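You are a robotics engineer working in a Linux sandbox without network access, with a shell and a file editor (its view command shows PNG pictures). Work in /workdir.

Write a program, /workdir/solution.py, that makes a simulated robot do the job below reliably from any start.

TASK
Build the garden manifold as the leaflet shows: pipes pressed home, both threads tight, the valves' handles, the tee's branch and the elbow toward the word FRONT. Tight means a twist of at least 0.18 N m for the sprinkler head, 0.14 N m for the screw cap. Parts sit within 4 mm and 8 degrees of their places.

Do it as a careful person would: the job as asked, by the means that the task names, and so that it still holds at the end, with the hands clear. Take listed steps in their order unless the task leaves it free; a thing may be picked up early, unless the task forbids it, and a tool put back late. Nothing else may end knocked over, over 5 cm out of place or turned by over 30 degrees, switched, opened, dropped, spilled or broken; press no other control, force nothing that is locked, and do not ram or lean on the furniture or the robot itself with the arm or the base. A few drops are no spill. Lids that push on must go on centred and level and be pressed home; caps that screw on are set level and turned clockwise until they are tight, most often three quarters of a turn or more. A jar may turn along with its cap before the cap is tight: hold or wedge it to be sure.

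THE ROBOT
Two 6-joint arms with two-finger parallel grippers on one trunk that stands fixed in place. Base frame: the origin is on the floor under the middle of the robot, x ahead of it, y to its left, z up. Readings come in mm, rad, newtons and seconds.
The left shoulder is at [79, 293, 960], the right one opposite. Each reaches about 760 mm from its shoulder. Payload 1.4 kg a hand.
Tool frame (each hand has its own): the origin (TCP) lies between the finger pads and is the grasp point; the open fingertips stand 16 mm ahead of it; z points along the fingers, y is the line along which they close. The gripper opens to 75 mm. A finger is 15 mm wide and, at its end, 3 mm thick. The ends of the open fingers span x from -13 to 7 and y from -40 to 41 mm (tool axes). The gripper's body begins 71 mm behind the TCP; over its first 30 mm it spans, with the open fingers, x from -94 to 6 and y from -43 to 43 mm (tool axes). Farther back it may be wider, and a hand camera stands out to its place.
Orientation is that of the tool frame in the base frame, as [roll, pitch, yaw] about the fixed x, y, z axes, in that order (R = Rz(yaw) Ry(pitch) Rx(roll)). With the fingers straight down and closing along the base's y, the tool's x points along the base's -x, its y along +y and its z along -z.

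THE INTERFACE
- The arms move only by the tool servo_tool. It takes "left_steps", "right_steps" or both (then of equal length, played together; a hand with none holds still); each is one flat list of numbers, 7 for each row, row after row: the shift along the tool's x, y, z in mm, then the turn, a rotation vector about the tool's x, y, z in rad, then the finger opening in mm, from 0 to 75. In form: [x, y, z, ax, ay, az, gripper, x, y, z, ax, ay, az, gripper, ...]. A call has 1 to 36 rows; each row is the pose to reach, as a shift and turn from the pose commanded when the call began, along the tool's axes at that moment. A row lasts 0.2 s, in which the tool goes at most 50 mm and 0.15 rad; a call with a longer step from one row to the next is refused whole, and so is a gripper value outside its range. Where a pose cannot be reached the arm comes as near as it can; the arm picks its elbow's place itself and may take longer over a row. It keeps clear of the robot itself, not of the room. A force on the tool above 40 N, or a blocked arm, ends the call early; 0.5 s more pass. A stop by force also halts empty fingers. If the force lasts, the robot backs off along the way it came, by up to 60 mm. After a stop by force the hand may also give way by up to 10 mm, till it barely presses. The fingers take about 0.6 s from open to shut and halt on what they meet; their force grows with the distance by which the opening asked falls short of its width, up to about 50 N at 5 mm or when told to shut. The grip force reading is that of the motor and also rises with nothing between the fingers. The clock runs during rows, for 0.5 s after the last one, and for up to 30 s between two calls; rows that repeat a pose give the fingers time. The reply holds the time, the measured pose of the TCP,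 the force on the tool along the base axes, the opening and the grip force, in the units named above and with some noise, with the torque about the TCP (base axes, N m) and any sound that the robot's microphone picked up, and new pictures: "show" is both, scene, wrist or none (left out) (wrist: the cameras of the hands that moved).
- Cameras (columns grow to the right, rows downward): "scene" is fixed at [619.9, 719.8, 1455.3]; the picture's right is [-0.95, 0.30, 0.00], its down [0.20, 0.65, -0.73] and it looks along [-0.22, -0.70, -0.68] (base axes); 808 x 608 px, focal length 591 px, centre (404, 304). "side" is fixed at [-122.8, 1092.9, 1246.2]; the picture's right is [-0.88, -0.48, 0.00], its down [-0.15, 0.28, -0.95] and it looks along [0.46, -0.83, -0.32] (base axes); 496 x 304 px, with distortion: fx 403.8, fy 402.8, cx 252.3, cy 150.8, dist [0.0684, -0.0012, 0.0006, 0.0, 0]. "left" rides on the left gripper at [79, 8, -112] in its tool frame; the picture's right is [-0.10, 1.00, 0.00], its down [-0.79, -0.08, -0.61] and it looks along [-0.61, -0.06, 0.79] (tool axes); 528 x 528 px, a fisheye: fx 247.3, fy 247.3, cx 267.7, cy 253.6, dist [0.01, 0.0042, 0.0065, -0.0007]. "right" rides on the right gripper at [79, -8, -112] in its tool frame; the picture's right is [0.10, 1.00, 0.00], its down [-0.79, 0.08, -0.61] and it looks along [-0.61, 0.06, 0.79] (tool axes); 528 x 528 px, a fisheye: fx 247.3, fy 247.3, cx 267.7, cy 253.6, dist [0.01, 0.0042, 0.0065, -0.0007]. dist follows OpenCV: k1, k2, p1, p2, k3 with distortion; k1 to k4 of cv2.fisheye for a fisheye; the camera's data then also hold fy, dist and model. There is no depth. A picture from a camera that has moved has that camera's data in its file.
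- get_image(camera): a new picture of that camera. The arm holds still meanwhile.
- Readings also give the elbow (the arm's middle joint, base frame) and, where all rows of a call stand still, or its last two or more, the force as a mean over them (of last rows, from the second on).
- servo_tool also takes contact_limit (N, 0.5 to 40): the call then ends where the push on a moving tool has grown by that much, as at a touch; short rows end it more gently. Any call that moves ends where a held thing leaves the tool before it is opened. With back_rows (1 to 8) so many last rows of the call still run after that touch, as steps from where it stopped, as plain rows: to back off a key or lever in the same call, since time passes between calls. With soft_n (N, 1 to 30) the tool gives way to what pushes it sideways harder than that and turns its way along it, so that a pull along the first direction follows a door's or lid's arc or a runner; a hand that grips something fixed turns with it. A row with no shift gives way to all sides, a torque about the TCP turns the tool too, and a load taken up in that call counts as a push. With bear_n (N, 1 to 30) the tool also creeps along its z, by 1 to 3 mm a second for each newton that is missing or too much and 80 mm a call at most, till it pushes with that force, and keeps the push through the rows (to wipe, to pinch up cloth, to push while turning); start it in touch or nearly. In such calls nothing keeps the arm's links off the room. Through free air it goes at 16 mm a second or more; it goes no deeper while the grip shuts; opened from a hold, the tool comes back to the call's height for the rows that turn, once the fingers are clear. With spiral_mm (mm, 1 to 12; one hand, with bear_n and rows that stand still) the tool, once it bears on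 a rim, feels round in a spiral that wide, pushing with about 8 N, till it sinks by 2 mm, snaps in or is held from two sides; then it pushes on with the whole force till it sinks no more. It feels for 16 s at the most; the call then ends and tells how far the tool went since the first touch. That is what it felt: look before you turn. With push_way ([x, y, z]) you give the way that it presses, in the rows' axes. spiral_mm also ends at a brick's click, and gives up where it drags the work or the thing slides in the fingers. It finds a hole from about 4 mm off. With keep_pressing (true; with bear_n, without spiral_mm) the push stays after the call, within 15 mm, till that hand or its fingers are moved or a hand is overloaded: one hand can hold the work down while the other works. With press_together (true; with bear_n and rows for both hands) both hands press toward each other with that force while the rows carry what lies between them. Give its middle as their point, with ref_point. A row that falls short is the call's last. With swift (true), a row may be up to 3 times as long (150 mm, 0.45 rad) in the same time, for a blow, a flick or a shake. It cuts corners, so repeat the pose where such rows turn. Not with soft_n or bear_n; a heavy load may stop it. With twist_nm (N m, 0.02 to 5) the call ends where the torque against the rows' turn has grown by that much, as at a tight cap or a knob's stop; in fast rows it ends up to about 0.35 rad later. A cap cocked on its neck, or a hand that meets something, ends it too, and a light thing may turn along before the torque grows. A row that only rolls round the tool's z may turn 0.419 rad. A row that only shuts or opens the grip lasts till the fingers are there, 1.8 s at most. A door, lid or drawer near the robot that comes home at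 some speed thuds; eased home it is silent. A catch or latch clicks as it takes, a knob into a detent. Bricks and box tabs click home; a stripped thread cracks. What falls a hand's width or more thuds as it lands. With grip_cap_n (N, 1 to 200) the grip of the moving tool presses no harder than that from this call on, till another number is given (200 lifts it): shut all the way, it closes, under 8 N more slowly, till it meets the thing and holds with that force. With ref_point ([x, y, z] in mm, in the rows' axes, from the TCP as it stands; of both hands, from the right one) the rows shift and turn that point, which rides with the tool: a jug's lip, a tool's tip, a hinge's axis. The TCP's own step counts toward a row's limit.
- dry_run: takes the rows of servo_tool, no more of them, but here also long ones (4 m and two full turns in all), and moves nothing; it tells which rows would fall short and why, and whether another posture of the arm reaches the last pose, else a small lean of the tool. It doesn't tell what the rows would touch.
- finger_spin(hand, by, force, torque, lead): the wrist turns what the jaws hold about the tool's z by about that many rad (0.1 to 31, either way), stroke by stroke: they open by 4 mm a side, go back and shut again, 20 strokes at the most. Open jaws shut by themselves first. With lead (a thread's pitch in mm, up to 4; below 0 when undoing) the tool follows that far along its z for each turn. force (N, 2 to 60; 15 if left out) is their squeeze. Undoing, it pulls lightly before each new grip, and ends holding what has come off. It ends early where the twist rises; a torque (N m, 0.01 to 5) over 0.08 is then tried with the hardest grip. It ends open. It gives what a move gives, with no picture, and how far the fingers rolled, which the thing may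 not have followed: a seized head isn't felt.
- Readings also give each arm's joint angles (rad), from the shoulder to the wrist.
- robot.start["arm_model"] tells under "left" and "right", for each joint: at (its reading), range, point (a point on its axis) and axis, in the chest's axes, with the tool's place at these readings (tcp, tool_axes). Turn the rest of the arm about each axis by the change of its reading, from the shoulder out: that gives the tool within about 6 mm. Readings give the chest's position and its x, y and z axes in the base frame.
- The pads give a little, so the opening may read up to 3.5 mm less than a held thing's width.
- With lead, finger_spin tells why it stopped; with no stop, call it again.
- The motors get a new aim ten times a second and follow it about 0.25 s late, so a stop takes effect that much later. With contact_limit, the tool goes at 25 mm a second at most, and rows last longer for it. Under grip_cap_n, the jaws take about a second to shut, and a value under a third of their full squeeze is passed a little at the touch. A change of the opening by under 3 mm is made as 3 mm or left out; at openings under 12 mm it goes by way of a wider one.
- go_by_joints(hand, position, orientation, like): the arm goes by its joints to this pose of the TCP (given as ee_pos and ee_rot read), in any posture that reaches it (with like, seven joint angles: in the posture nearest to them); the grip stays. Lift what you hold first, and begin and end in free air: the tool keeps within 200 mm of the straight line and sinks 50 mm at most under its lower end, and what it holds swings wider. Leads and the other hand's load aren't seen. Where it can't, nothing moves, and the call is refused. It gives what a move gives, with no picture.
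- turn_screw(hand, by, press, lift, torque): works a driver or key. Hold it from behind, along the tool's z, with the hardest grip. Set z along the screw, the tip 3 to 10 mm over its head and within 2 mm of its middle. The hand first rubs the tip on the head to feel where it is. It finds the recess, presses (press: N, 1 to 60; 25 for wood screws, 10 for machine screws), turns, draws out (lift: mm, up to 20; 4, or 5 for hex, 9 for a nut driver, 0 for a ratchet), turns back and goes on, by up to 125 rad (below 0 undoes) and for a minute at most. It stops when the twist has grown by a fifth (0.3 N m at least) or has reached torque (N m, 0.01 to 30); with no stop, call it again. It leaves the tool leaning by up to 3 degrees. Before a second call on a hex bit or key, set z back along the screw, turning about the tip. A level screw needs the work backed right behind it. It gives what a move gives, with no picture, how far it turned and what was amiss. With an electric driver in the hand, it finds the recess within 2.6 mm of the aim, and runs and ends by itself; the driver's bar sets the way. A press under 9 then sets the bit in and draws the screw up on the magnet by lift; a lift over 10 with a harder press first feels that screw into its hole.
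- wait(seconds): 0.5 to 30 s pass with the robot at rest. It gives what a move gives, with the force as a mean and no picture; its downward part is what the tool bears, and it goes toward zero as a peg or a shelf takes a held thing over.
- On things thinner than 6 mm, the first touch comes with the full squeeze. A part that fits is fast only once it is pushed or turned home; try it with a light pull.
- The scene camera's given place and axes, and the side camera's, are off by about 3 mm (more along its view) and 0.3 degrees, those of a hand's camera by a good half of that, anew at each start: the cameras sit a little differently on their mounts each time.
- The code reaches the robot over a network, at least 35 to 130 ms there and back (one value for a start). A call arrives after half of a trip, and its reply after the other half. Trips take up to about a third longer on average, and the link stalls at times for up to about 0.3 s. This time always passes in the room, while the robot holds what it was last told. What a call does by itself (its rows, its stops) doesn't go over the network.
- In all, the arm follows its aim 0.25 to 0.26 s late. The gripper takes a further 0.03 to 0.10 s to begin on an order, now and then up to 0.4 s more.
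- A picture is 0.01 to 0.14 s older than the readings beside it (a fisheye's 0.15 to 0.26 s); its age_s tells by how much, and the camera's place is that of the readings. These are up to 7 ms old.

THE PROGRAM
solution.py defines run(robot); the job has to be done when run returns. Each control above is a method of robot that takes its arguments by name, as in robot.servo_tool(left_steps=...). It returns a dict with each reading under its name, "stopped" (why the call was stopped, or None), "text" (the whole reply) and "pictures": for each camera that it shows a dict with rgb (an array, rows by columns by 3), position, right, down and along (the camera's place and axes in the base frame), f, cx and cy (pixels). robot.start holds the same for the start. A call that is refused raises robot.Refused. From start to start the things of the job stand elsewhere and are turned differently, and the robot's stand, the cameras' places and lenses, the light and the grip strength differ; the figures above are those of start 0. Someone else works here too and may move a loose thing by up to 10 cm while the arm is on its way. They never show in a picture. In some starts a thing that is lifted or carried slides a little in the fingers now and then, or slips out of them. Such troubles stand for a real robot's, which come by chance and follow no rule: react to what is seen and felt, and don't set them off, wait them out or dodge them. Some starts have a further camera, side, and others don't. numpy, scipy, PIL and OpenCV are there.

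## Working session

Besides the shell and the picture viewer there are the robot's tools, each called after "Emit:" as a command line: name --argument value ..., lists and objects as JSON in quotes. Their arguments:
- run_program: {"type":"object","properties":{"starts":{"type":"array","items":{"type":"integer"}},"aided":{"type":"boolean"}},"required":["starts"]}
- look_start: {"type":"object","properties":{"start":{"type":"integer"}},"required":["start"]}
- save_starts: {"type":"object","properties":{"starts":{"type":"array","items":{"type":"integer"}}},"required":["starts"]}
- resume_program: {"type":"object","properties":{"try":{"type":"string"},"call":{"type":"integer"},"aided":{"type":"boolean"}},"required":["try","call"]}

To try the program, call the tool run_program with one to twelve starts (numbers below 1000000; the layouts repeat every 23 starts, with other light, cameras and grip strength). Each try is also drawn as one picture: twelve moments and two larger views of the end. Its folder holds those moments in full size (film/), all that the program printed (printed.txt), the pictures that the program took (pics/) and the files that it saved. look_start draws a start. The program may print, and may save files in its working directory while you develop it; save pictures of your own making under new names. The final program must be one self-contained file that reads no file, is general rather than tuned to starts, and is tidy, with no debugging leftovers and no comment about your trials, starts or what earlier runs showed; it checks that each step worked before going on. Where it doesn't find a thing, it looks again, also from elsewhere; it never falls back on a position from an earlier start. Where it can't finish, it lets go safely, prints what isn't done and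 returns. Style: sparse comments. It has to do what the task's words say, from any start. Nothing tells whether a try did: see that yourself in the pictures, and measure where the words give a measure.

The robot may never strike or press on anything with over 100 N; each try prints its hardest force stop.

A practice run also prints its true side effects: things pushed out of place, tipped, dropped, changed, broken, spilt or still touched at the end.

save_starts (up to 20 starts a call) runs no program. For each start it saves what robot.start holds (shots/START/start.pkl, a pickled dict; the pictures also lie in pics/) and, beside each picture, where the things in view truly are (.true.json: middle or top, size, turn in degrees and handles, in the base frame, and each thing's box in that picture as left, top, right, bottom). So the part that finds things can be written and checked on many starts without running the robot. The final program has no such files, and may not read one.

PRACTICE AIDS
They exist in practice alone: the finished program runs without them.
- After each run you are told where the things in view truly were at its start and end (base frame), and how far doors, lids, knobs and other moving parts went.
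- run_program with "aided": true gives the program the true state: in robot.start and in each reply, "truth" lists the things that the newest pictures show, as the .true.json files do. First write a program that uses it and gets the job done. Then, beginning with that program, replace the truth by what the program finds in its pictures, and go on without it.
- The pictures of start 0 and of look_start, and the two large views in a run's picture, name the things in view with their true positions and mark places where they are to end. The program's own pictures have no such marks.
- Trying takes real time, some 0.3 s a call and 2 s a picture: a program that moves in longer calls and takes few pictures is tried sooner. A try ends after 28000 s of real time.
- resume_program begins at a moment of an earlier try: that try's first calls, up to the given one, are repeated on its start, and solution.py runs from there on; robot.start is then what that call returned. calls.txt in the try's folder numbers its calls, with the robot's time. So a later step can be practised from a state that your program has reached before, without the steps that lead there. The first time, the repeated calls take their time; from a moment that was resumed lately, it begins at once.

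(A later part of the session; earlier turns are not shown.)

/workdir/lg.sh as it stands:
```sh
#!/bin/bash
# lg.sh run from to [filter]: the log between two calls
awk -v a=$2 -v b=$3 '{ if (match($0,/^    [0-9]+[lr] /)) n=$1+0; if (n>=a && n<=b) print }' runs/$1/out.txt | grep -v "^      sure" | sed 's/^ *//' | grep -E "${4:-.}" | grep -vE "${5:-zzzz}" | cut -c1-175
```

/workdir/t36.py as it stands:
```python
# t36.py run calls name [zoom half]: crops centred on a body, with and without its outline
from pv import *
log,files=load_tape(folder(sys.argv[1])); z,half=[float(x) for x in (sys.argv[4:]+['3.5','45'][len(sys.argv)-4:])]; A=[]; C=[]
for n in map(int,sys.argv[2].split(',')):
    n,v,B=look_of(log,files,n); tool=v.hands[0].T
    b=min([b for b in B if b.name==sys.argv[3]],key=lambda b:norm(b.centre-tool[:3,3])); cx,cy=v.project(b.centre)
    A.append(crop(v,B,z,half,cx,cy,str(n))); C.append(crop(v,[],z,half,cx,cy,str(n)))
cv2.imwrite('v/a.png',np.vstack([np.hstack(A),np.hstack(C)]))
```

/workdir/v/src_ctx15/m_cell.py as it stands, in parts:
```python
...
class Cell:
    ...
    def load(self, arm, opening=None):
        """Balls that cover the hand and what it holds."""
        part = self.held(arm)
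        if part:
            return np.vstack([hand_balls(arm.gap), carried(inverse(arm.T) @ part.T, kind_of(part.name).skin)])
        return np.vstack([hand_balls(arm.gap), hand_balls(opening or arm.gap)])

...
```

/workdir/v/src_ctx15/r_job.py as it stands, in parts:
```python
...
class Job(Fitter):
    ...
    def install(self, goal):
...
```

View /workdir/v/a.png

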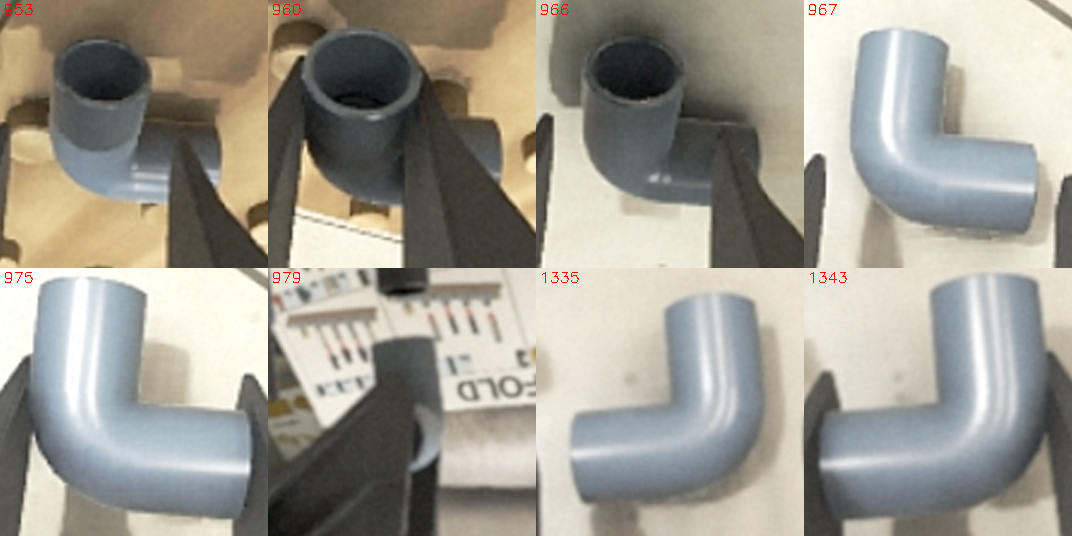

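```bash
cd /workdir && cat src/n_routes.py; sed -n 60,115p src/j_grips.py; cat src/o_joints.py
```

```text
# ---------------------------------------------------------------- routes of a part from hand to hand

BACK, LIFT, HOVER, HOP = 32.0, 30.0, 20.0, 1.5
SPINS = turn(2, np.radians(EVERY_SPIN))
NOTCH = 7.5 * DEG
NOTCHES = turn(2, np.arange(48) * NOTCH)
TIPS = np.vstack([balls([FINGER[0][0], FINGER[0][1], FINGER[1][2]]), PALM, CAMERA])
ROOTS = finger_balls(0)[:, 2] < -25


class Grips:
    """The grips to choose from; the last may be one that a hand has already."""

    def __init__(self, part):
        kind, self.part = kind_of(part.name), part
        self.tools, self.widths, self.costs = kind.grips, kind.widths, kind.costs
        self.slack = np.full(len(self.costs), 1.5 * (part.name == 'washer'))
        if isinstance(part.holder, Arm):
            self.tools = np.vstack([self.tools, [inverse(part.T) @ part.holder.T]])
            self.widths, self.costs = np.r_[self.widths, part.holder.gap + 1], np.r_[self.costs, np.inf]
            self.slack = np.r_[self.slack, self.slack[0] + 1]


class Station:
    """A place for a part, with the cost of holding it there by each arm, in each pose, with each grip."""

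    def __init__(self, cell, grips, poses, lift=LIFT, work=0.0, extra=0.0, tilts=(0, 81)):
        self.cell, self.grips, self.poses, self.lift, self.work, self.extra = cell, grips, poses, lift, work, extra
        self.cost = np.full((2, len(poses), len(grips.tools)), np.inf, np.float32)
        self.play = np.zeros(self.cost.shape, np.int8)
        up = np.swapaxes(poses[:, 2] @ grips.tools, 0, 1)
        lowest = (up[..., :3] @ TIPS[:, :3].T - TIPS[:, 3]).min(-1) + up[..., 3]
        tilt = np.arccos(np.clip(-up[..., 2], -1, 1))
        fair = (lowest > TABLE_Z - 2) & (np.abs(up[..., 1]) < 0.75) & (tilt < tilts[1] * DEG)
        tools, costs, tilt = self.tool(*np.nonzero(fair)), np.broadcast_to(grips.costs, fair.shape)[fair], tilt[fair] - tilts[0] * DEG
        edge_on = 2.5 * np.maximum(tilt - 0.45, 0) ** 2 * (grips.part.name == 'washer')
        for cost, arm in zip(self.cost, cell.arms):
            q, margins = arm.joints(np.array([tools, tools @ pose([0, 0, -BACK]), shifted(tools, lift * UP)]))
            margin, reach = margins.min(0) + 0.04 * np.isinf(costs), norm(tools[:, :2, 3] - shoulder(arm.hand)[:2])
            cost[fair] = np.where(margin > 0.06, 0.04 / np.maximum(margin, 0.06) + 0.1 * q[0, :, 4] ** 2 + 0.04 * q[0, :, 5] ** 2
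                                  + (0.3 + 0.5 * work) * tilt ** 2 + 0.5 * tools[:, 2, 1] ** 2
                                  + (0.2 + 0.8 * work) * (reach / 600) ** 4 + edge_on, np.inf)
            for T in (T for failed, T in cell.failed if failed is arm):
                cost[fair] += np.exp(-(norm(tools[:, :3, 3] - T[:3, 3]) / 25) ** 2 - ((tools - T)[:, :3, :3] ** 2).sum((1, 2)) / 0.2)
        self.best = self.cost.min(1)

    def tool(self, k, grip):
        return self.poses[k] @ self.grips.tools[grip]

    def charge(self, cost):
        self.cost += cost
        self.best = self.cost.min(1)

    def check(self, side, k, grip):
        """Adds the cost of tight room to one choice; returns whether that had been done before."""
        if self.play[side, k, grip]:
            return True
        arm, tool, width = self.cell.arms[side], self.tool(k, grip), self.grips.widths[grip]
        obstacles = self.cell.obstacles(self.grips.part)
        backed = tool @ pose(np.outer([0, -0.2, -0.5, -1], BACK * UP))
        raised = shifted(tool, np.outer([0.5, 1], self.lift * UP))
        q = arm.joints(np.vstack([backed, raised]))[0]
        body = room(arm, q, np.array(PALM + WRIST + CAMERA), obstacles).min() - 3
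        shut, wide = (clearance(carried(shifted(tool, -UP), finger_balls(width + play)), obstacles) for play in (0, PLAY))
        lifted = clearance(carried(raised, finger_balls(width)), obstacles).min() + 2
        options = [(np.inf, PLAY)]
        for play, cost in ((PLAY, 0.0), (PLAY / 2, 0.4)):
            fingers = carried(backed, finger_balls(width + play))
            tips, roots = (clearance(fingers[:, chosen], obstacles).min() for chosen in (~ROOTS, ROOTS))
            tips, roots = min(tips, lifted) + 1.5 * self.grips.slack[grip], min(roots, body) + 1.5 * self.grips.slack[grip]
            if min(tips, roots) > 0.5 and shut > min(wide - 0.5, 0.5):
                options.append((cost + 0.8 * np.exp(-tips / 3) + 1.2 * np.exp(-roots / 5), play))
        cost, self.play[side, k, grip] = min(options)
        self.cost[side, k, grip] += cost
        self.best[side, grip] = self.cost[side, :, grip].min()
        return False

    def checked(self):
        for choice in zip(*np.nonzero(np.isfinite(self.cost))):
            self.check(*choice)
        return self.cost + self.grips.costs

    def choose(self, side, grip):
        return side, self.cost[side, :, grip].argmin(), grip


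def cheapest(stations):
    """The least cost of holding a part in one and the same way at all these stations, and that way."""
    while True:
        costs = sum(station.cost for station in stations) + stations[0].grips.costs
        choice = np.unravel_index(costs.argmin(), costs.shape)
        if np.isinf(costs[choice]) or all([station.check(*choice) for station in stations]):
            return costs[choice], choice


def widest_sweep(costs):
    """The worth of the best clockwise run through neighbouring poses, and its arm, first pose, grip and steps."""
    gain = np.where(np.isinf(costs), -np.inf, np.exp(-0.4 * costs))
    sums = np.cumsum([np.roll(gain, steps, 1) for steps in range(21)], 0)[2:]
    steps, side, k, grip = np.unravel_index(sums.argmax(), sums.shape)
    return sums.max(), (side, k, grip, steps + 2)


def steadied_sweep(turns, holds):
    """The same where one arm has to hold the part below meanwhile, and that arm's choice."""
    free, holding, options = turns.checked(), holds.checked(), [(-np.inf, None, None)]
    hand = hand_balls(turns.grips.widths.max() + PLAY)
    for side, k, grip in zip(*np.nonzero(np.isfinite(holding))):
        holder, arm, fair = holds.cell.arms[side], holds.cell.arms[1 - side], np.isfinite(free[1 - side])
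        if fair.any():
            bulk = holder.bulk(holder.joints(holds.tool(k, grip))[0], holds.grips.widths[grip])
            q, costs = arm.joints(turns.tool(*np.nonzero(fair)))[0], np.full(free.shape, np.inf)
            gaps = np.minimum(room(arm, q, hand, bulk[-1:]), room(arm, q, hand, bulk[:-1]) - 7 - 2 * min(len(holds.cell.failed), 5))
            costs[1 - side][fair] = free[1 - side][fair] + np.where(gaps > 3, np.exp(-np.abs(gaps) / 6), np.inf)
            worth, sweep = widest_sweep(costs)
            options.append((worth * np.exp(-0.3 * holding[side, k, grip]), sweep, (side, k, grip)))
    return max(options, key=lambda option: option[0])


def start_station(cell, grips):
    kind = kind_of(grips.part.name)
    return Station(cell, grips, kind.squared(grips.part.T) @ kind.alike)


def resting_stations(cell, grips):
    """Stations on the free spots of the table."""
    name, stations = grips.part.name, []
    kind, ways, obstacles = kind_of(name), RESTS[name][0], cell.obstacles(grips.part)
    for spot, (way, T) in product(cell.spots, zip(ways, resting(name, ways))):
        steady = way == STANDING or HOLDS[name][0] == 1
        yaws = np.arange(0, 360 / (HOLDS[name][0] if way == STANDING else 1 + (name in REVERSIBLE)), 30)
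        poses = shifted(turn(2, yaws * DEG) @ T, spot)
        gaps = clearance(carried(poses, kind.skin), obstacles, -np.inf)
        for U in poses[(gaps > 20) & (apply(poses, kind.skin[:, :3])[..., 0].min(1) > cell.table[0, 0] + 22)]:
            stations.append(Station(cell, grips, U @ kind.alike, extra=HOP + 0.8 * (not steady)))
    return stations


def plan(cell, part, goal):
    """The cheapest route to the goal: its cost, and for each station on it the arm, the pose and the grip."""
    grips, holder = Grips(part), part.holder
    if part.name == 'washer':
        end, level = (Station(cell, grips, goal.over_mouth(1, 0, lean), HOVER, 0.3) for lean in (HOOK, RELEASE))
        end.charge(level.cost / 2)
    else:
        end = Station(cell, grips, goal.seat() @ SPINS, goal.depth + HOVER, 1.0)
    if HOLDS[part.name][0] == 1:
        end.charge(np.array([0.7 * (spin > 0) + 0.5 * abs(wrap(spin * DEG)) for spin in EVERY_SPIN])[:, None])
    start = None if holder else start_station(cell, grips)
    rests = None
    for _ in range(4000):
        togo, via = end.best, np.full(end.best.shape, -1)
        if rests:
            there = np.array([rest.best for rest in rests])
            for _ in range(3):
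                onward = (there + grips.costs + togo).min((1, 2)) + [rest.extra for rest in rests]
                through = there + onward[:, None, None]
                via, togo = np.where(through.min(0) < togo, through.argmin(0), via), np.minimum(through.min(0), togo)
        route, station = [], start
        choice = (cell.arms.index(holder), len(grips.costs) - 1) if holder else None
        cost = togo[choice] if holder else (start.best + grips.costs + togo).min()
        if rests is None and cost > HOP + 1.2:
            rests = resting_stations(cell, grips)
            continue
        while station is not end and np.isfinite(cost):
            if station:
                choice = np.unravel_index((station.best + grips.costs + togo).argmin(), togo.shape)
                route.append((station, station.choose(*choice)))
            station = end if via[choice] < 0 else rests[via[choice]]
            route.append((station, station.choose(*choice)))
        if all([station.check(*choice) for station, choice in route]):
            return cost, route
    return np.inf, []

def resting(name, ways):
    """The part's poses on a level top at height 0, with its middle over the origin."""
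    shape, poses = SHAPES[name], []
    for lean, spin in ways:
        T = turn(1, lean * DEG) @ turn(2, spin * DEG)
        poses.append(shifted(T, -np.r_[apply(T, shape.centre)[:2], apply(T, shape.points)[:, 2].min()]))
    return np.array(poses)


def wall_grips():
    """One finger goes into the washer's hole, down to its underside; taken across, the washer would squash."""
    tilts = np.arange(0, 61, 7.5) * DEG
    tips = pose(np.outer(np.interp(tilts, (0, 0.5, 0.8), (0.4, 4.5, 6.4)), (1, 0, 0)) + 15 * UP)
    grips = np.vstack([leaning(spin, tilts) @ inverse(tips) for spin in (0, np.pi)])
    return shifted(grips, [0, 12.3, 0] - apply(grips, FINGER[0][:4])[..., 2:].min(1) * UP)


class Kind:
    """All grips that suit a part, as tool poses in its frame."""

    def __init__(self, name):
        self.shape, (order, zones) = SHAPES[name], HOLDS[name]
        self.round, self.alike = order == ROUND, turn(2, np.arange(order) * 2 * np.pi / order)
        if name in REVERSIBLE:
            self.alike = np.vstack([self.alike, self.alike @ pose(2 * self.shape.centre[2] * UP) @ turn(1, np.pi)])
        self.skin = balls(self.shape.skin(7))
        itself, tilts = [Body(name, self.shape, np.eye(4))], np.arange(-150, 151, 7.5) * DEG
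        grips = list(wall_grips()) if name == 'washer' else []
        widths, costs = [4.3] * len(grips), [0.0] * len(grips)
        for frame, width, cost, spins, touches in zones:
            for spin, touch in product(spins, touches):
                G = frame @ leaning(spin * DEG, tilts) @ inverse(pose(touch))
                shut = clearance(carried(G, hand_balls(width + 3)), itself, -np.inf)
                wide = clearance(carried(G @ pose([0, 0, -12]), hand_balls(width + PLAY)), itself, -np.inf)
                palm = clearance(carried(G, np.array(PALM + CAMERA)), itself, -np.inf)
                # a finger that is a little off must not shut on a wider stretch of the part
                astray = clearance(carried(G[:, None] @ STRAYS, finger_balls(width)), itself, -np.inf).min(1)
                good = (shut > 1) & (wide > 2) & (palm > 5)
                grips += list(G[good])
                widths += [width] * good.sum()
                costs += list(cost + 0.02 * touch[2] - 0.4 * np.clip(astray[good] + 0.3, -2.5, 0))
        self.grips, self.widths, self.costs = np.array(grips), np.array(widths), np.array(costs)

    def squared(self, T):
        """T with a round part turned about its axis so that its y axis lies level."""
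        across = np.cross(UP, T[:3, 2])
        if not self.round or norm(across) < 0.15:
            return T
        return pose(T[:3, 3], np.column_stack([np.cross(unit(across), T[:3, 2]), unit(across), T[:3, 2]]))


kind_of = lru_cache(None)(Kind)


# ---------------------------------------------------------------- the leaflet

# the parts in the order of fitting, each with its outlet, counted from the brass end
LEAFLET = [('screw cap', 4), ('long pipe', 0), ('long pipe', 3), ('short pipe', 1), ('short pipe', 2),
           ('adaptor', 0), ('blue valve', 1), ('red valve', 2), ('tee', 3), ('washer', 0), ('sprinkler head', 0),
           ('stub pipe', 1), ('stub pipe', 2), ('stub pipe', 3), ('hose tail', 1), ('elbow', 2), ('stop end', 3)]
# how far a part goes past the mouth of what takes it
DEPTHS = {'screw cap': 11.8, 'washer': 13.7, 'sprinkler head': 10.7}
HOOK, RELEASE = 20 * DEG, 9 * DEG


class Goal:
    """Where a part belongs: on the header's outlet or on the part of the goal below it."""

    def __init__(self, header, name, outlet, below):
        self.header, self.name, self.below, self.depth = header, name, below, DEPTHS.get(name, 22.3)
        self.mouth = ((0, 0, 2 * SHAPES[below.name].half[2]) if below
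                      else (OUTLETS[outlet], 0, 93.1 if outlet == 4 else SOCKET_TOP))
        self.outlet, self.part, self.troubles = outlet, None, 0
        self.done = self.snapped = False

    @property
    def parent(self):
        return self.below.part if self.below else self.header

    def seat(self):
        return pose(apply(self.parent.T, self.mouth), self.header.T[:3, :3]) @ pose(-self.depth * UP)

    def over_mouth(self, height, beyond, lean):
        """The washer's poses over the mouth, its free side lowered and shifted away from the fingers."""
        return self.seat() @ SPINS @ pose([0, 9.4 - beyond, self.depth + height]) @ turn(0, lean) @ pose([0, -9.4, 0])

    def miss(self, part):
        """The place of the part's foot from the mouth."""
        return part.T[:3, 3] - apply(self.parent.T, self.mouth)

    def home(self):
        """Pipes snap home; fittings only slide onto them."""
        return self.snapped if self.name in PIPES else self.miss(self.part)[2] < 2.5 - self.depth

    def spin(self, part):
        x, y, _ = self.header.T[:3, :3].T @ part.T[:3, 0]
        return np.arctan2(y, x)

    def askew(self, part):
        """How far a part that has a front is turned from FRONT."""
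        return self.spin(part) * (HOLDS[part.name][0] == 1)

    def on_axis(self, part, height=None):
        """The part's pose straight on the mouth, with its foot at this height or else where it is."""
        height = self.miss(part)[2] if height is None else height
        return shifted(self.seat() @ turn(2, self.spin(part)), (height + self.depth) * UP)
```

```bash
cd /workdir && python - <<'E'
import glob,re,collections
C=collections.defaultdict(list)
for f in sorted(glob.glob('runs/03[34]_*/out.txt')):
    name=None; n=None
    for l in open(f):
        m=re.match(r'>install.*== (.*)',l)
        if m: name=m[1]
        if '>enter' in l: n=0; prev=''
        elif n is not None:
            if 'touch<enter' in l and 'touch<enter' not in prev: n+=1
            if re.match(r' >(press_home|screw_tight)',l): C[name].append(n); n=None
            elif 'TROUBLE' in l: C[name].append(-n); n=None
            prev=l
for k,v in C.items(): print(k,sorted(v))
E
./lg.sh 034_start167 440 470 "" "second_look|standby|_go2<enter|sure " | cut -c1-200;  ./lg.sh 034_start167 575 610 "" "second_look|standby|_go2<enter|sure " | cut -c1-200
```

```text
screw cap [1, 1, 1, 1, 1, 1, 1, 1, 1, 2, 2, 7, 8]
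long pipe [-7, 0, 1, 1, 1, 1, 1, 1, 1, 1, 1, 1, 1, 1, 1, 1, 1, 1, 1, 1, 1, 1, 1, 2, 2, 2, 4, 4]
short pipe [1, 1, 1, 1, 1, 1, 1, 1, 1, 1, 1, 1, 1, 1, 1, 2, 2, 2, 2, 2, 3, 3, 5, 5, 5, 5]
adaptor [0, 1, 1, 1, 2, 2, 2, 2, 3, 3, 4, 4, 4]
blue valve [1, 1, 1, 1, 1, 1, 1, 1, 1, 1, 2, 2, 5]
red valve [1, 1, 1, 1, 1, 1, 1, 1, 1, 1, 1, 2, 3]
tee [0, 0, 1, 1, 1, 1, 1, 1, 1, 1, 1, 1, 1, 2]
sprinkler head [-8, 1, 1, 1, 1, 1, 1, 1, 2, 3, 16]
stub pipe [0, 1, 1, 1, 1, 1, 1, 1, 1, 1, 1, 1, 1, 1, 1, 1, 1, 1, 1, 1, 1, 1, 1, 1, 1, 1, 1, 1, 1, 1, 1, 1, 1, 1, 1, 1, 1, 2]
hose tail [1, 1, 1, 1, 1, 1, 1, 1, 1, 1, 1, 2, 2]
elbow [-24, -24, 1, 1, 1, 1, 1, 1, 1, 1, 1, 1, 3, 4, 13]
stop end [-24, -22, 1, 1, 1, 1, 1, 1, 1, 1, 1, 1, 1]
440r _go2<close_in g42.1 F(-2 0 1) Tz0.03 s52 T(1.0 3.0 1.0) t0 y-90.0
441r _go2<close_in g42.1 F(-1 1 1) Tz0.03 s50 T(1.0 3.0 1.0) t0 y-90.0
442r pinch<grasp g25.9 F(-0 -1 0) Tz-0.01
443r pinch<grasp g25.9 F(0 1 0) Tz-0.01
444r _go2<take g25.9 F(2 -0 -2) Tz0.02
445r watch<take g25.9 F(-0 -0 -1) Tz-0.01 hand(14.6 0.4 0.8) s49 T(-0.2 3.4 1.9) t0 y-91.0
>enter #445 t=1178 
446r travel<enter g25.9 F(2 -0 0) Tz0.04 miss(0.6 -0.0 19.8) lean0.7 askew-0.3 hand(14.6 0.4 0.7) s57 T(-1.6 2.0 0.2) t1 y-87.0 |75 T(0.4 2.2 0.4) t0 y-86.0
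447l travel<stand_by g75.0 F(2 -1 0) Tz0.03 miss(0.6 -0.0 19.8) lean0.7 askew-0.3
448r watch<review g25.9 F(1 0 0) Tz0.06 miss(0.8 0.2 19.8) lean0.5 askew-0.4 hand(14.5 0.3 0.6) s55 T(-2.5 2.1 0.2) t1 y-87.0 |74 T(0.6 2.4 0.4) t0 y-86.0
453r touch<enter g25.9 F(1 -1 0) Tz-0.03 miss(-0.4 -0.5 -5.4) lean1.0 askew-0.2
>press_home #453 t=1200 
454r touch<sink g25.9 F(-1 -0 1) Tz-0.03 miss(-0.5 0.3 -21.6) lean1.0 askew-0.0
455r review_guided<sink g25.9 F(1 -0 0) Tz-0.03 miss(-0.1 -0.2 -21.5) lean0.9 askew-0.2 hand(15.1 0.3 -0.3) s57 T(-0.7 1.9 -0.6) t1 y-86.0 |42 T(0.9 2.0 0.4) t0 y-86.0
>leave #456 t=1205 
457r touch<relax g25.9 F(0 1 0) Tz-0.03 miss(0.1 -0.8 -21.9) lean0.9 askew-0.3
458r let_go<leave g42.0 F(0 -1 -1) Tz-0.03 miss(-0.3 -0.1 -22.3) lean0.7 askew-0.3
459r _go2<let_go g42.0 F(0 0 0) Tz0.03 miss(-0.3 0.0 -22.6) lean0.1 askew-0.2 s61 T(-1.1 3.3 0.7) t1 y-86.0 |24 T(0.6 2.5 0.4) t0 y-86.0
>install #460 t=1210 == washer
>grab #460 t=1210 washer R at(325 -358 737) axis(0.0 -0.0 1.0) tilt27 reach276 grip(-3 12 17) cost0.6 play16
>reach_for #460 t=1210 
461l travel<park g75.0 F(-0 -0 -1) Tz0.04
462r travel<reach_for g19.9 F(0 0 -0) Tz0.02 s54 T(0.9 2.4 -0.6) t0 y-90.0
463r _go2<reach_for g19.9 F(0 1 1) Tz0.00 s45 T(0.8 2.4 -0.6) t0 y-90.0
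464r _go2<close_in g19.9 F(-2 0 0) Tz0.00 s36 T(0.7 2.4 -0.7) t0 y-90.0
465r _go2<close_in g19.9 F(1 1 0) Tz-0.02 s38 T(0.7 2.4 -0.7) t0 y-90.0
466r touch<grab g20.1 F(-3 1 11) Tz-0.01
467r touch<relax g19.9 F(-2 1 6) Tz-0.01
468r touch<relax g19.9 F(-1 0 2) Tz0.01
469r touch<grab g19.9 F(-1 1 4) Tz0.00
470r pinch<grasp g3.6 F(-0 1 3) Tz0.02
578l touch<enter g31.0 F(-2 -0 5) Tz-0.18 miss(1.3 -1.3 5.0) lean0.6
580l watch<review g31.0 F(-0 0 -2) Tz0.02 miss(0.1 0.1 20.5) lean0.9 hand(8.5 -0.2 1.9) s44 T(-2.9 1.4 2.1) t1 y-132.0 |57 T(0.3 2.8 0.5) t0 y-86.0
585l touch<enter g31.0 F(-2 1 4) Tz-0.13 miss(0.7 -0.4 4.6) lean0.4
(raised: the sprinkler head does not go into its place)
!!TROUBLE enter 586 the sprinkler head does not go into its place
>recover #586 t=1481 
587l _go2<recover g31.0 F(-1 0 -1) Tz-0.03 miss(-0.8 1.1 33.5) lean1.3
588l travel<park g31.0 F(2 1 1) Tz0.04
589r travel<park g74.7 F(1 -0 1) Tz0.03
>find_header #589 t=1495 
590l travel<try_view g31.0 F(-2 2 -2) Tz-0.02 hand(9.0 -0.3 3.8) s71 T(-5.2 2.0 2.7) t71 y-18.0
>inspect #590 t=1500 
591l travel<try_view g31.0 F(1 -2 -1) Tz0.05 miss(6.1 -27.3 34.6) lean82.8 hand(9.3 -0.4 3.2) s66 T(-3.5 4.4 2.3) t88 y-81.0 |63 T(-0.3 1.8 0.5) t0 y-86.0
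592l travel<try_view g31.0 F(-1 1 -2) Tz-0.02 miss(24.5 -5.5 34.2) lean82.7 hand(9.4 -0.3 3.1) s74 T(-5.0 1.7 2.9) t89 y2.0 |61 T(-0.3 2.1 0.7) t0 y-86.0
>enter #592 t=1510 
593l travel<enter g31.0 F(-1 -0 -0) Tz0.03 miss(-0.8 0.6 19.2) lean0.7 hand(9.5 -0.3 3.0) s59 T(-2.1 4.5 2.3) t6 y78.0 |21 T(0.3 2.2 0.6) t0 y-86.0
594r travel<stand_by g74.7 F(1 0 0) Tz0.00 miss(-0.8 0.6 19.2) lean0.7
595l watch<review g31.0 F(-0 -0 0) Tz0.01 miss(-1.0 1.3 19.3) lean1.3 hand(9.5 -0.2 2.7) s60 T(-2.1 4.0 2.5) t6 y78.0 |20 T(0.1 2.4 0.6) t0 y-86.0
602l touch<enter g31.0 F(1 -0 2) Tz-0.01 miss(1.8 -0.2 0.0) lean0.5
603l touch<enter g31.0 F(0 0 5) Tz0.02 miss(0.9 -0.5 -1.0) lean0.8
607l touch<enter g31.0 F(-0 0 2) Tz-0.04 miss(-0.7 -0.5 -0.0) lean0.9
608l touch<enter g31.0 F(0 -1 4) Tz0.00 miss(-0.8 -0.4 -0.8) lean0.9
```

```bash
cd /workdir && sed -n '/install.*== sprinkler/,/TROUBLE/p' runs/034_start167/out.txt | grep -vE "standby|_go2<enter|sure " | cut -c1-200 | head -44; python t36.py 034_start167 531,532,534,595 "sprinkler head" 2.4 56
```

```text
>install #496 t=1278 == sprinkler head
 >grab #496 t=1278 sprinkler head R at(327 -405 750) axis(1.0 -0.1 -0.2) tilt16 reach293 grip(-8 0 6) cost0.2 play16
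  >reach_for #496 t=1278 
    497l travel<park g75.0 F(1 -0 0) Tz-0.03
    498r travel<reach_for g48.0 F(-0 0 1) Tz0.01 s55 T(2.6 3.7 -0.5) t101 y-51.0
    499r _go2<reach_for g48.0 F(-1 0 0) Tz-0.02 s46 T(2.9 3.9 -0.5) t101 y-51.0
    500r _go2<close_in g48.0 F(-1 0 1) Tz0.02 s41 T(3.1 3.9 -0.5) t101 y-51.0
    501r pinch<grasp g30.8 F(-0 0 -0) Tz0.00
    502r pinch<grasp g30.8 F(-1 -0 -1) Tz0.04
    503r _go2<take g30.8 F(0 1 -1) Tz-0.01
    504r watch<take g30.8 F(-0 0 -1) Tz-0.01 hand(-10.6 -0.1 16.3) s61 T(2.0 3.3 -0.6) t102 y-46.0
 >set_down #504 t=1304 sprinkler head R at(285 -92 739) axis(0.0 1.0 -0.2) tilt24 reach309 grip(-9 0 5) cost0.3 play16
    505r travel<set_down g30.8 F(-1 -1 0) Tz-0.05
    506r watch<set_down g30.8 F(0 -0 0) Tz0.00 hand(-10.6 0.0 16.1) s63 T(0.8 2.8 -1.5) t99 y120.0
    507r _go2<set_down g30.8 F(0 -1 0) Tz0.03 hand(-10.5 0.0 16.0) s59 T(1.3 2.7 -1.7) t99 y121.0
    508r touch<set_down g30.8 F(-2 -2 9) Tz0.02
    509r touch<relax g30.8 F(-0 0 2) Tz0.01
    510r let_go<set_down g46.6 F(-0 0 0) Tz0.01
    511r _go2<let_go g46.6 F(0 1 -1) Tz0.00 s66 T(1.3 0.9 0.3) t101 y101.0
 >grab #511 t=1323 sprinkler head L at(288 -91 740) axis(-0.0 1.0 -0.2) tilt50 reach438 grip(7 0 15) cost0.7 play16
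  >reach_for #511 t=1323 
    512r travel<park g46.6 F(-0 1 -2) Tz-0.01
    513l travel<reach_for g48.0 F(0 1 1) Tz0.00 s69 T(1.7 3.8 -0.4) t101 y101.0
    514l _go2<reach_for g48.0 F(0 1 1) Tz0.01 s61 T(1.7 3.6 -0.6) t101 y101.0
    515l _go2<close_in g48.0 F(-1 1 0) Tz0.01 s55 T(1.7 3.3 -0.7) t101 y101.0
    516l _go2<close_in g48.0 F(0 -1 -0) Tz-0.03 s52 T(1.6 3.1 -0.8) t101 y101.0
    517l pinch<grasp g31.0 F(-0 -0 0) Tz-0.03
    518l pinch<grasp g31.0 F(-0 -1 0) Tz-0.01
    519l _go2<take g31.0 F(0 0 -1) Tz0.01
    520l watch<take g31.0 F(1 -0 -1) Tz0.00 hand(9.4 0.0 0.3) s80 T(1.1 3.5 -1.4) t101 y96.0
 >enter #520 t=1349 
    522l travel<enter g31.0 F(-1 0 0) Tz0.00 miss(-0.6 -1.4 18.4) lean1.2 hand(9.6 0.1 0.1) s44 T(-2.4 2.0 0.3) t1 y-132.0 |50 T(0.6 2.5 0.6) t0 y-86.0
    523r travel<stand_by g74.7 F(-2 -0 -0) Tz0.00 miss(-0.6 -1.4 18.4) lean1.2
    524l watch<review g31.0 F(0 -0 0) Tz0.00 miss(-0.4 -1.3 18.2) lean1.3 hand(9.7 0.1 -0.1) s50 T(-2.3 2.0 -0.4) t1 y-131.0 |57 T(0.8 2.6 0.6) t0 y-86.0
    525r second_look<watch g74.7 F(-2 -0 0) Tz0.04 miss(-0.4 -1.1 17.8) lean1.4 hand(9.5 0.0 0.2) s76 T(-2.4 1.9 -0.1) t1 y-131.0 |0 T(0.7 2.7 0.7) t0 y-86.0
    527r second_look<enter g74.7 F(-1 -0 -0) Tz0.01 miss(-1.2 0.4 8.1) lean1.1 hand(9.6 0.1 0.1) s54 T(-2.7 1.6 0.6) t1 y-131.0 |0 T(0.6 2.7 0.7) t0 y-86.0
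    530l touch<enter g31.0 F(-2 -0 5) Tz-0.19 miss(0.3 -0.5 6.0) lean0.3
    532l watch<review g31.0 F(0 -1 -1) Tz0.00 miss(0.3 0.4 19.6) lean1.2 hand(8.3 -0.1 2.2) s46 T(-3.3 1.0 2.3) t0 y-132.0 |54 T(0.3 2.6 0.7) t0 y-86.0
    533r second_look<watch g74.7 F(-2 1 -0) Tz0.01 miss(-0.2 -0.1 21.1) lean1.3 hand(9.1 -0.1 0.8) s73 T(-2.9 1.6 0.7) t0 y-132.0 |0 T(0.3 2.7 0.7) t0 y-86.0
    535r second_look<enter g74.7 F(-2 -0 0) Tz-0.05 miss(-0.4 -0.3 8.1) lean0.6 hand(9.3 -0.1 0.6) s53 T(-2.5 1.4 0.6) t1 y-132.0 |0 T(0.4 2.6 0.6) t0 y-86.0
    539l touch<enter g31.0 F(-1 0 4) Tz-0.15 miss(0.4 -0.7 4.8) lean0.5
    541l watch<review g31.0 F(0 -0 -0) Tz-0.04 miss(0.3 0.1 19.0) lean0.4 hand(8.5 -0.1 2.1) s45 T(-2.9 1.1 1.9) t1 y-132.0 |59 T(0.3 2.6 0.6) t0 y-86.0
    542r second_look<watch g74.7 F(-1 1 -0) Tz0.01 miss(-0.5 -0.4 20.5) lean0.6 hand(9.3 -0.1 0.6) s76 T(-2.6 1.7 0.3) t1 y-132.0 |0 T(0.2 2.7 0.6) t0 y-86.0
    544r second_look<enter g74.7 F(-2 -1 0) Tz0.03 miss(-1.4 1.3 6.3) lean0.5 hand(9.4 -0.0 0.4) s60 T(-2.5 2.0 0.4) t0 y-132.0 |0 T(0.3 2.7 0.6) t0 y-86.0
```

View /workdir/v/a.png

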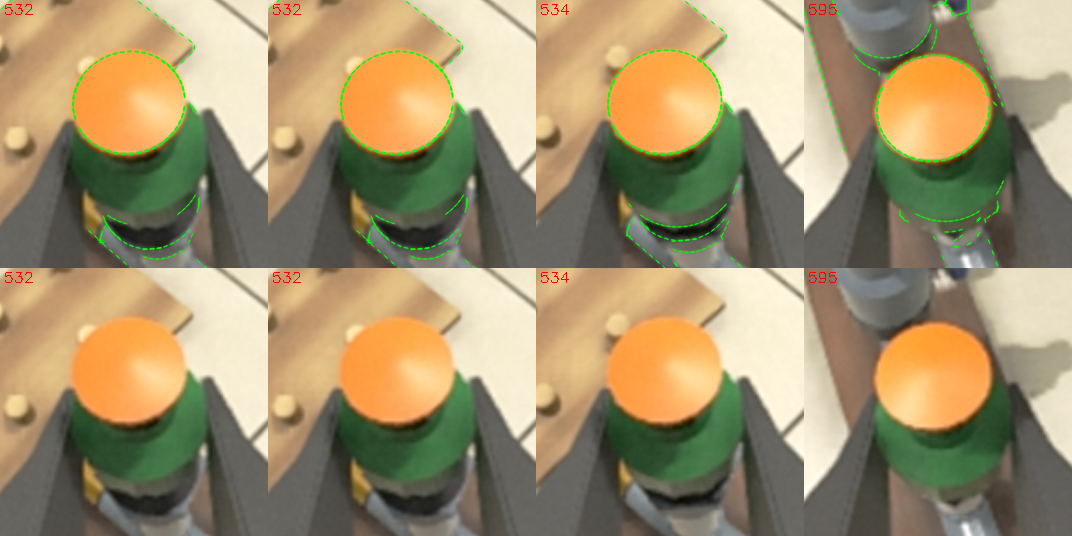

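```bash
cd /workdir && python pv.py 034_start167 534,535 1.05 264 264 264; python - <<'E'
import pickle,numpy as np
np.set_printoptions(precision=2,suppress=True,linewidth=150)
log=pickle.load(open('runs/034_start167/tape.pkl','rb'))
for n in range(526,541):
    name,args,r=log[n][:3]
    if 'left_ee_pos' in r: print(n,name,np.array(r['left_ee_pos']),np.array(r['left_ee_rot']),np.array(r['left_joint angles']),np.array(r['left_wrist_force']),np.array(r['left_wrist_torque']), r['stopped'], [l for l in r['text'].split('\n') if 'allow' in l or 'short' in l])
E
```

```text
526 servo_tool [393.  109.  933.7] [ 3.07 -0.92  0.89] [ 0.94  0.59  0.    1.66  1.11  2.47 -1.24] [-0.6  0.5  1.2] [0.03 0.05 0.01] None ["left joints allow a turn about the tool's z of: [0.698, -1.047]"]
527 servo_tool [393.  109.  933.6] [ 3.07 -0.92  0.89] [ 0.94  0.59  0.    1.66  1.11  2.47 -1.24] [0.7 0.1 0. ] [-0.02  0.04 -0.02] None ["right joints allow a turn about the tool's z of: [3.491, -0.698]"]
528 servo_tool [394.  109.4 931.3] [ 3.06 -0.93  0.89] [ 0.94  0.59  0.    1.67  1.09  2.48 -1.25] [-0.4 -1.1  2.2] [-0.18  0.13 -0.02] None ["left joints allow a turn about the tool's z of: [0.698, -1.047]"]
529 servo_tool [394.7 109.9 931.4] [ 3.08 -0.93  0.88] [ 0.94  0.6   0.    1.67  1.09  2.48 -1.25] [-1.1 -0.8  2.9] [-0.27  0.14 -0.1 ] None ["left joints allow a turn about the tool's z of: [0.698, -1.047]"]
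530 servo_tool [394.5 107.7 931.3] [ 3.07 -0.94  0.88] [ 0.94  0.6   0.    1.67  1.09  2.49 -1.25] [-2.2 -0.3  4.8] [-0.43  0.26 -0.19] None ["left joints allow a turn about the tool's z of: [0.698, -1.222]"]
531 servo_tool [395.1 109.9 947.7] [ 3.09 -0.93  0.86] [ 0.94  0.58  0.    1.63  1.15  2.49 -1.26] [ 0.4 -1.4 -0.9] [-0.01  0.   -0.01] None ["left joints allow a turn about the tool's z of: [0.698, -0.524]"]
532 servo_tool [395.  109.8 947.6] [ 3.09 -0.93  0.86] [ 0.94  0.58  0.    1.63  1.15  2.49 -1.26] [ 0.4 -0.9 -0.7] [ 0.02 -0.04  0.  ] None ["left joints allow a turn about the tool's z of: [0.698, -0.524]"]
533 servo_tool [395.1 109.8 947.7] [ 3.09 -0.93  0.86] [ 0.94  0.58  0.    1.63  1.15  2.49 -1.26] [-0.2  0.  -0.7] [-0.01  0.01 -0.02] None ["right joints allow a turn about the tool's z of: [3.491, -0.698]"]
534 servo_tool [394.6 109.2 934. ] [ 3.06 -0.93  0.89] [ 0.94  0.59  0.    1.67  1.1   2.48 -1.25] [ 0.3 -0.3  0.3] [0.03 0.03 0.  ] None ["left joints allow a turn about the tool's z of: [0.698, -0.873]"]
535 servo_tool [394.6 109.2 933.9] [ 3.06 -0.93  0.89] [ 0.94  0.59  0.    1.67  1.1   2.48 -1.25] [ 0.2 -0.2  0.5] [-0.02  0.01  0.01] None ["right joints allow a turn about the tool's z of: [3.491, -0.698]"]
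536 servo_tool [396.3 107.6 931.4] [ 3.05 -0.93  0.9 ] [ 0.94  0.6   0.    1.66  1.08  2.48 -1.25] [-1.1 -0.8  3.3] [-0.28  0.16 -0.09] None ["left joints allow a turn about the tool's z of: [0.698, -0.873]"]
537 servo_tool [395.8 109.  931.3] [ 3.05 -0.93  0.9 ] [ 0.94  0.59  0.    1.68  1.07  2.48 -1.26] [-1.  -1.4  3.3] [-0.36  0.17 -0.11] None ["left joints allow a turn about the tool's z of: [0.698, -1.047]"]
538 servo_tool [395.6 109.3 931.3] [ 3.06 -0.93  0.89] [ 0.94  0.59  0.    1.68  1.07  2.48 -1.26] [-1.4 -0.5  4.7] [-0.39  0.16 -0.13] None ["left joints allow a turn about the tool's z of: [0.698, -1.047]"]
539 servo_tool [394.8 107.5 930.9] [ 3.04 -0.93  0.9 ] [ 0.94  0.59  0.    1.68  1.06  2.49 -1.25] [-1.1  0.   4.1] [-0.41  0.27 -0.15] None ["left joints allow a turn about the tool's z of: [0.698, -1.222]"]
540 servo_tool [394.9 109.8 946.8] [ 3.07 -0.93  0.88] [ 0.94  0.57  0.    1.65  1.13  2.49 -1.26] [ 0.   0.9 -1.2] [-0.03 -0.04 -0.03] None ["left joints allow a turn about the tool's z of: [0.698, -0.524]"]
```

View /workdir/v/a.png

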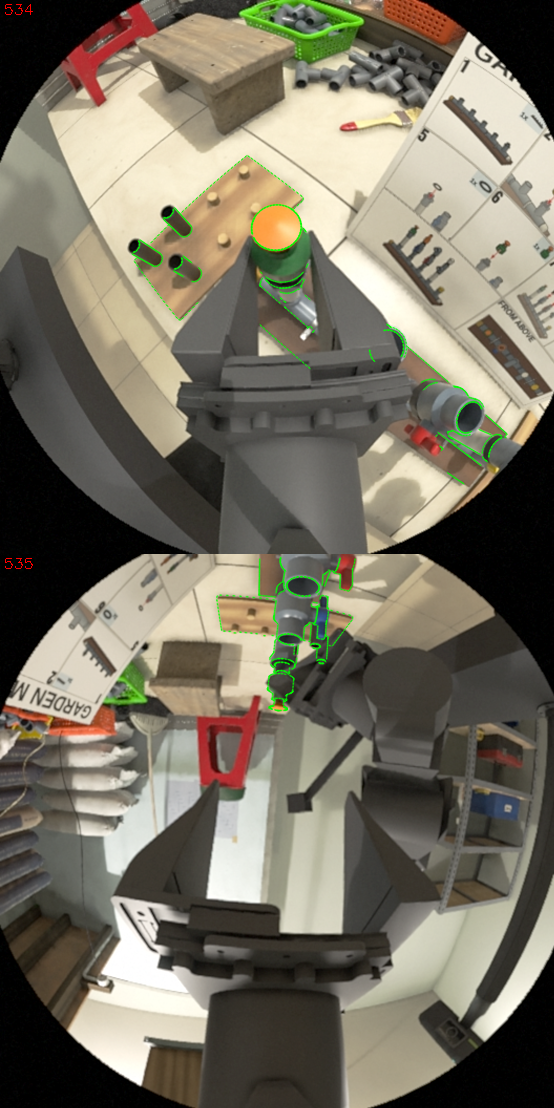

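```bash
cd /workdir && cat src/e_kinematics.py src/i_clear.py; python - <<'E'
import pickle,numpy as np
log=pickle.load(open('runs/034_start167/tape.pkl','rb'))
m=log[0][2]['arm_model']['left']
print([j.get('range') for j in m['joints']] if 'joints' in m else m)
E
```

```text
# ---------------------------------------------------------------- the arms' geometry

SIDES = {'left': 1.0, 'right': -1.0}
JOINT_LOW = np.array([-2.5, -1.536, 0.30, -1.536, -1.536, -2.059])
JOINT_HIGH = np.array([2.5, 2.059, 3.054, 1.536, 1.536, 2.059])
UPPER_ARM, FOREARM, FOREARM_BEND = 264.0, np.hypot(245, 60), np.arctan2(60, 245)
JOINT_AXES = (2, 1, 1, 1, 0, 2)
FINGERS_DOWN = turn(1, np.pi)
WRIST_TO_TOOL = pose([-44, 0, -166.3]) @ FINGERS_DOWN


def shoulder(hand):
    return np.array([60.0, 300 * SIDES[hand], 960.0])


def links(hand, q):
    """Frames of the six joints and of the tool."""
    q = np.asarray(q, float) + [0, 0, 0, -np.pi, 0, 0]
    steps = (shoulder(hand), (20, 0, 0), (0, 0, UPPER_ARM), (-60, 0, 245), (0, 0, -74), (0, 0, 0))
    frames = [np.eye(4)]
    for k in range(6):
        frames.append(frames[-1] @ pose(steps[k]) @ turn(JOINT_AXES[k], q[..., k]))
    return frames[1:] + [frames[-1] @ WRIST_TO_TOOL]


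def solve_joints(hand, T):
    """Joint angles for tool poses, and how far each pose is inside the arm's limits (rad)."""
    wrist = T @ inverse(WRIST_TO_TOOL)
    x, y, z = np.moveaxis(wrist[..., :3, 3] - shoulder(hand), -1, 0)
    bearing = np.arctan2(y, x)
    M = turn(2, -bearing) @ wrist
    pitch = np.arctan2(M[..., 0, 2], M[..., 2, 2])
    r, z = np.hypot(x, y) - 20 + 74 * np.sin(pitch), z + 74 * np.cos(pitch)
    cos = (r * r + z * z - UPPER_ARM ** 2 - FOREARM ** 2) / (2 * UPPER_ARM * FOREARM)
    bend = np.arccos(np.clip(cos, -1, 1))
    lean = np.arctan2(r, z) - np.arctan2(FOREARM * np.sin(bend), UPPER_ARM + FOREARM * np.cos(bend))
    q = np.stack([bearing, lean, bend + FOREARM_BEND, pitch + np.pi - lean - bend - FOREARM_BEND,
                  np.arcsin(np.clip(-M[..., 1, 2], -1, 1)), np.arctan2(M[..., 1, 0], M[..., 1, 1])], -1)
    margin = np.minimum(q - JOINT_LOW, JOINT_HIGH - q).min(-1)
    return q, np.minimum(margin, np.where(cos < 1, bend - 0.2, 0.8 - cos))


def jacobian(hand, q):
    """Shift of the TCP and turn of the tool for each joint's turn."""
    frames = links(hand, q)
    axes = np.array([frame[:3, k] for frame, k in zip(frames, JOINT_AXES)])
    return np.c_[np.cross(axes, frames[6][:3, 3] - np.array(frames)[:6, :3, 3]), axes].T


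def leaning(heading, tilt):
    """Tool pointing down, its fingers raised by tilt toward the heading."""
    return turn(2, heading) @ turn(1, -np.asarray(tilt)) @ FINGERS_DOWN


# ---------------------------------------------------------------- keeping clear of things

FAR = 25.0
FINGER_SKIN = np.vstack([skin[(skin[:, 2] > low) & (skin[:, 2] <= high)] for spacing, low, high in ((6, -15, 20), (9, -62, -15))
                         for skin in [Shape(sum((block(piece, ROBOT) for piece in FINGER), [])).skin(spacing)]])
PALM = [(x, y, -84, 17) for x in (-80, -56, -32, -8) for y in (-36, -12, 12, 36)]
WRIST = [(-44, 0, z, 36) for z in (-115, -145, -175)]
UPPER_ARM_BALLS = [(0, 0, UPPER_ARM * s, 45) for s in (0.75, 1)]
FOREARM_BALLS = [(-60 * s, 0, 245 * s, 45) for s in (0.25, 0.5, 0.75, 1)]
MOTOR = [(25, 0, -45, 35), (58, 0, -70, 37), (84, 0, -70, 37)]
CAMERA = [(79, 0, -116, 26), (50, 0, -120, 22), (20, 0, -120, 22)]


def balls(points, radius=0.0):
    return np.c_[points, np.full(len(points), radius)]


def finger_balls(gap):
    finger = FINGER_SKIN + [0, gap / 2, 0]
    return balls(np.vstack([finger, finger * [1, -1, 1]]))


def hand_balls(gap):
    return np.vstack([finger_balls(gap), PALM, WRIST, CAMERA])


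def carried(T, local):
    """Balls (x, y, z, radius) given in a frame, at each pose of that frame."""
    points = apply(T, local[:, :3])
    return np.concatenate([points, np.broadcast_to(local[:, 3:], points.shape[:-1] + (1,))], -1)


def arm_balls(hand, q):
    frames = links(hand, q)[1:4]
    return np.concatenate([carried(T, np.array(local)) for T, local in zip(frames, (UPPER_ARM_BALLS, FOREARM_BALLS, MOTOR))], -2)


def clearance(sets, bodies, floor=TABLE_Z):
    """For each set of balls, the least distance to the bodies and the table, up to FAR."""
    points, radii = sets[..., :3].reshape(-1, 3), sets[..., 3].ravel()
    gaps = np.minimum(points[:, 2] - radii - floor, FAR)
    low, high = points.min(0, initial=np.inf), points.max(0, initial=-np.inf)
    for body in bodies:
        centre, half = body.centre, np.abs(body.T[:3, :3]) @ body.shape.half + FAR
        if (centre + half + 45 > low).all() and (centre - half - 45 < high).all():
            near = np.flatnonzero(points[:, 2] - radii < centre[2] + half[2])
            near = near[(np.abs(points[near] - centre) < half + radii[near, None]).all(1)]
            distance = body.shape.distances(apply(inverse(body.T), points[near])).min(1) - radii[near]
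            gaps[near] = np.minimum(gaps[near], distance)
    return gaps.reshape(sets.shape[:-1]).min(-1, initial=FAR)


def surroundings(left, right):
    """Room kept for what stands behind and beside the two boards, and for the robot's trunk."""
    x, left, right = (left[0] + right[0]) / 2, left[1], right[1]
    behind = block([(x + dx, y, TABLE_Z + z) for dx, z in ((140, 0), (230, 260), (400, 260), (400, 0))
                    for y in (right + 130, left - 110)], UNKNOWN)
    beside = block([(x + dx, right - dy, TABLE_Z + z) for dy, z in ((192, 0), (230, 75), (400, 75), (400, 0))
                    for dx in (-60, 200)], UNKNOWN)
    zones = [behind, beside, box((x + 100, x + 400), (left + 125, left + 400), (TABLE_Z, TABLE_Z + 350), UNKNOWN),
             box((-100, 125), (-400, 400), (0, 1020), UNKNOWN), box((-100, 80), (-70, 70), (0, 1500), UNKNOWN)]
    return [Body('surroundings', Shape(zone), np.eye(4)) for zone in zones]
{'at': [0.77091, 0.29897, 0.0, 1.60099, 1.23447, 1.56172, 0.7662], 'range': [[-2.58309, 3.01942], [-1.53589, 2.05949], [0.0, 0.0], [0.03491, 3.05433], [-1.53589, 1.53589], [0.03491, 3.10669], [-2.05949, 2.05949]], 'point': [[60.0, 300.0, -40.9], [74.3, 286.0, 0.0], [74.3, 286.0, 0.0], [130.1, 231.9, 252.3], [310.3, 56.8, 229.9], [339.0, 28.9, 156.2], [310.6, 56.0, 120.6]], 'axis': [[0.0, 0.0, -1.0], [0.6968, 0.7172, 0.0], [0.0, 0.0, 0.0], [0.6968, 0.7172, 0.0], [0.6968, 0.7172, 0.0], [0.7172, -0.6968, 0.0072], [0.0012, 0.0116, 0.9999]], 'slides': [False, False, False, False, False, False, False], 'tcp': [266.5, 54.7, -10.4], 'tool_axes': [[-1.0, 0.0048, 0.0011], [0.0048, 0.9999, -0.0116], [-0.0012, -0.0116, -0.9999]]}
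```

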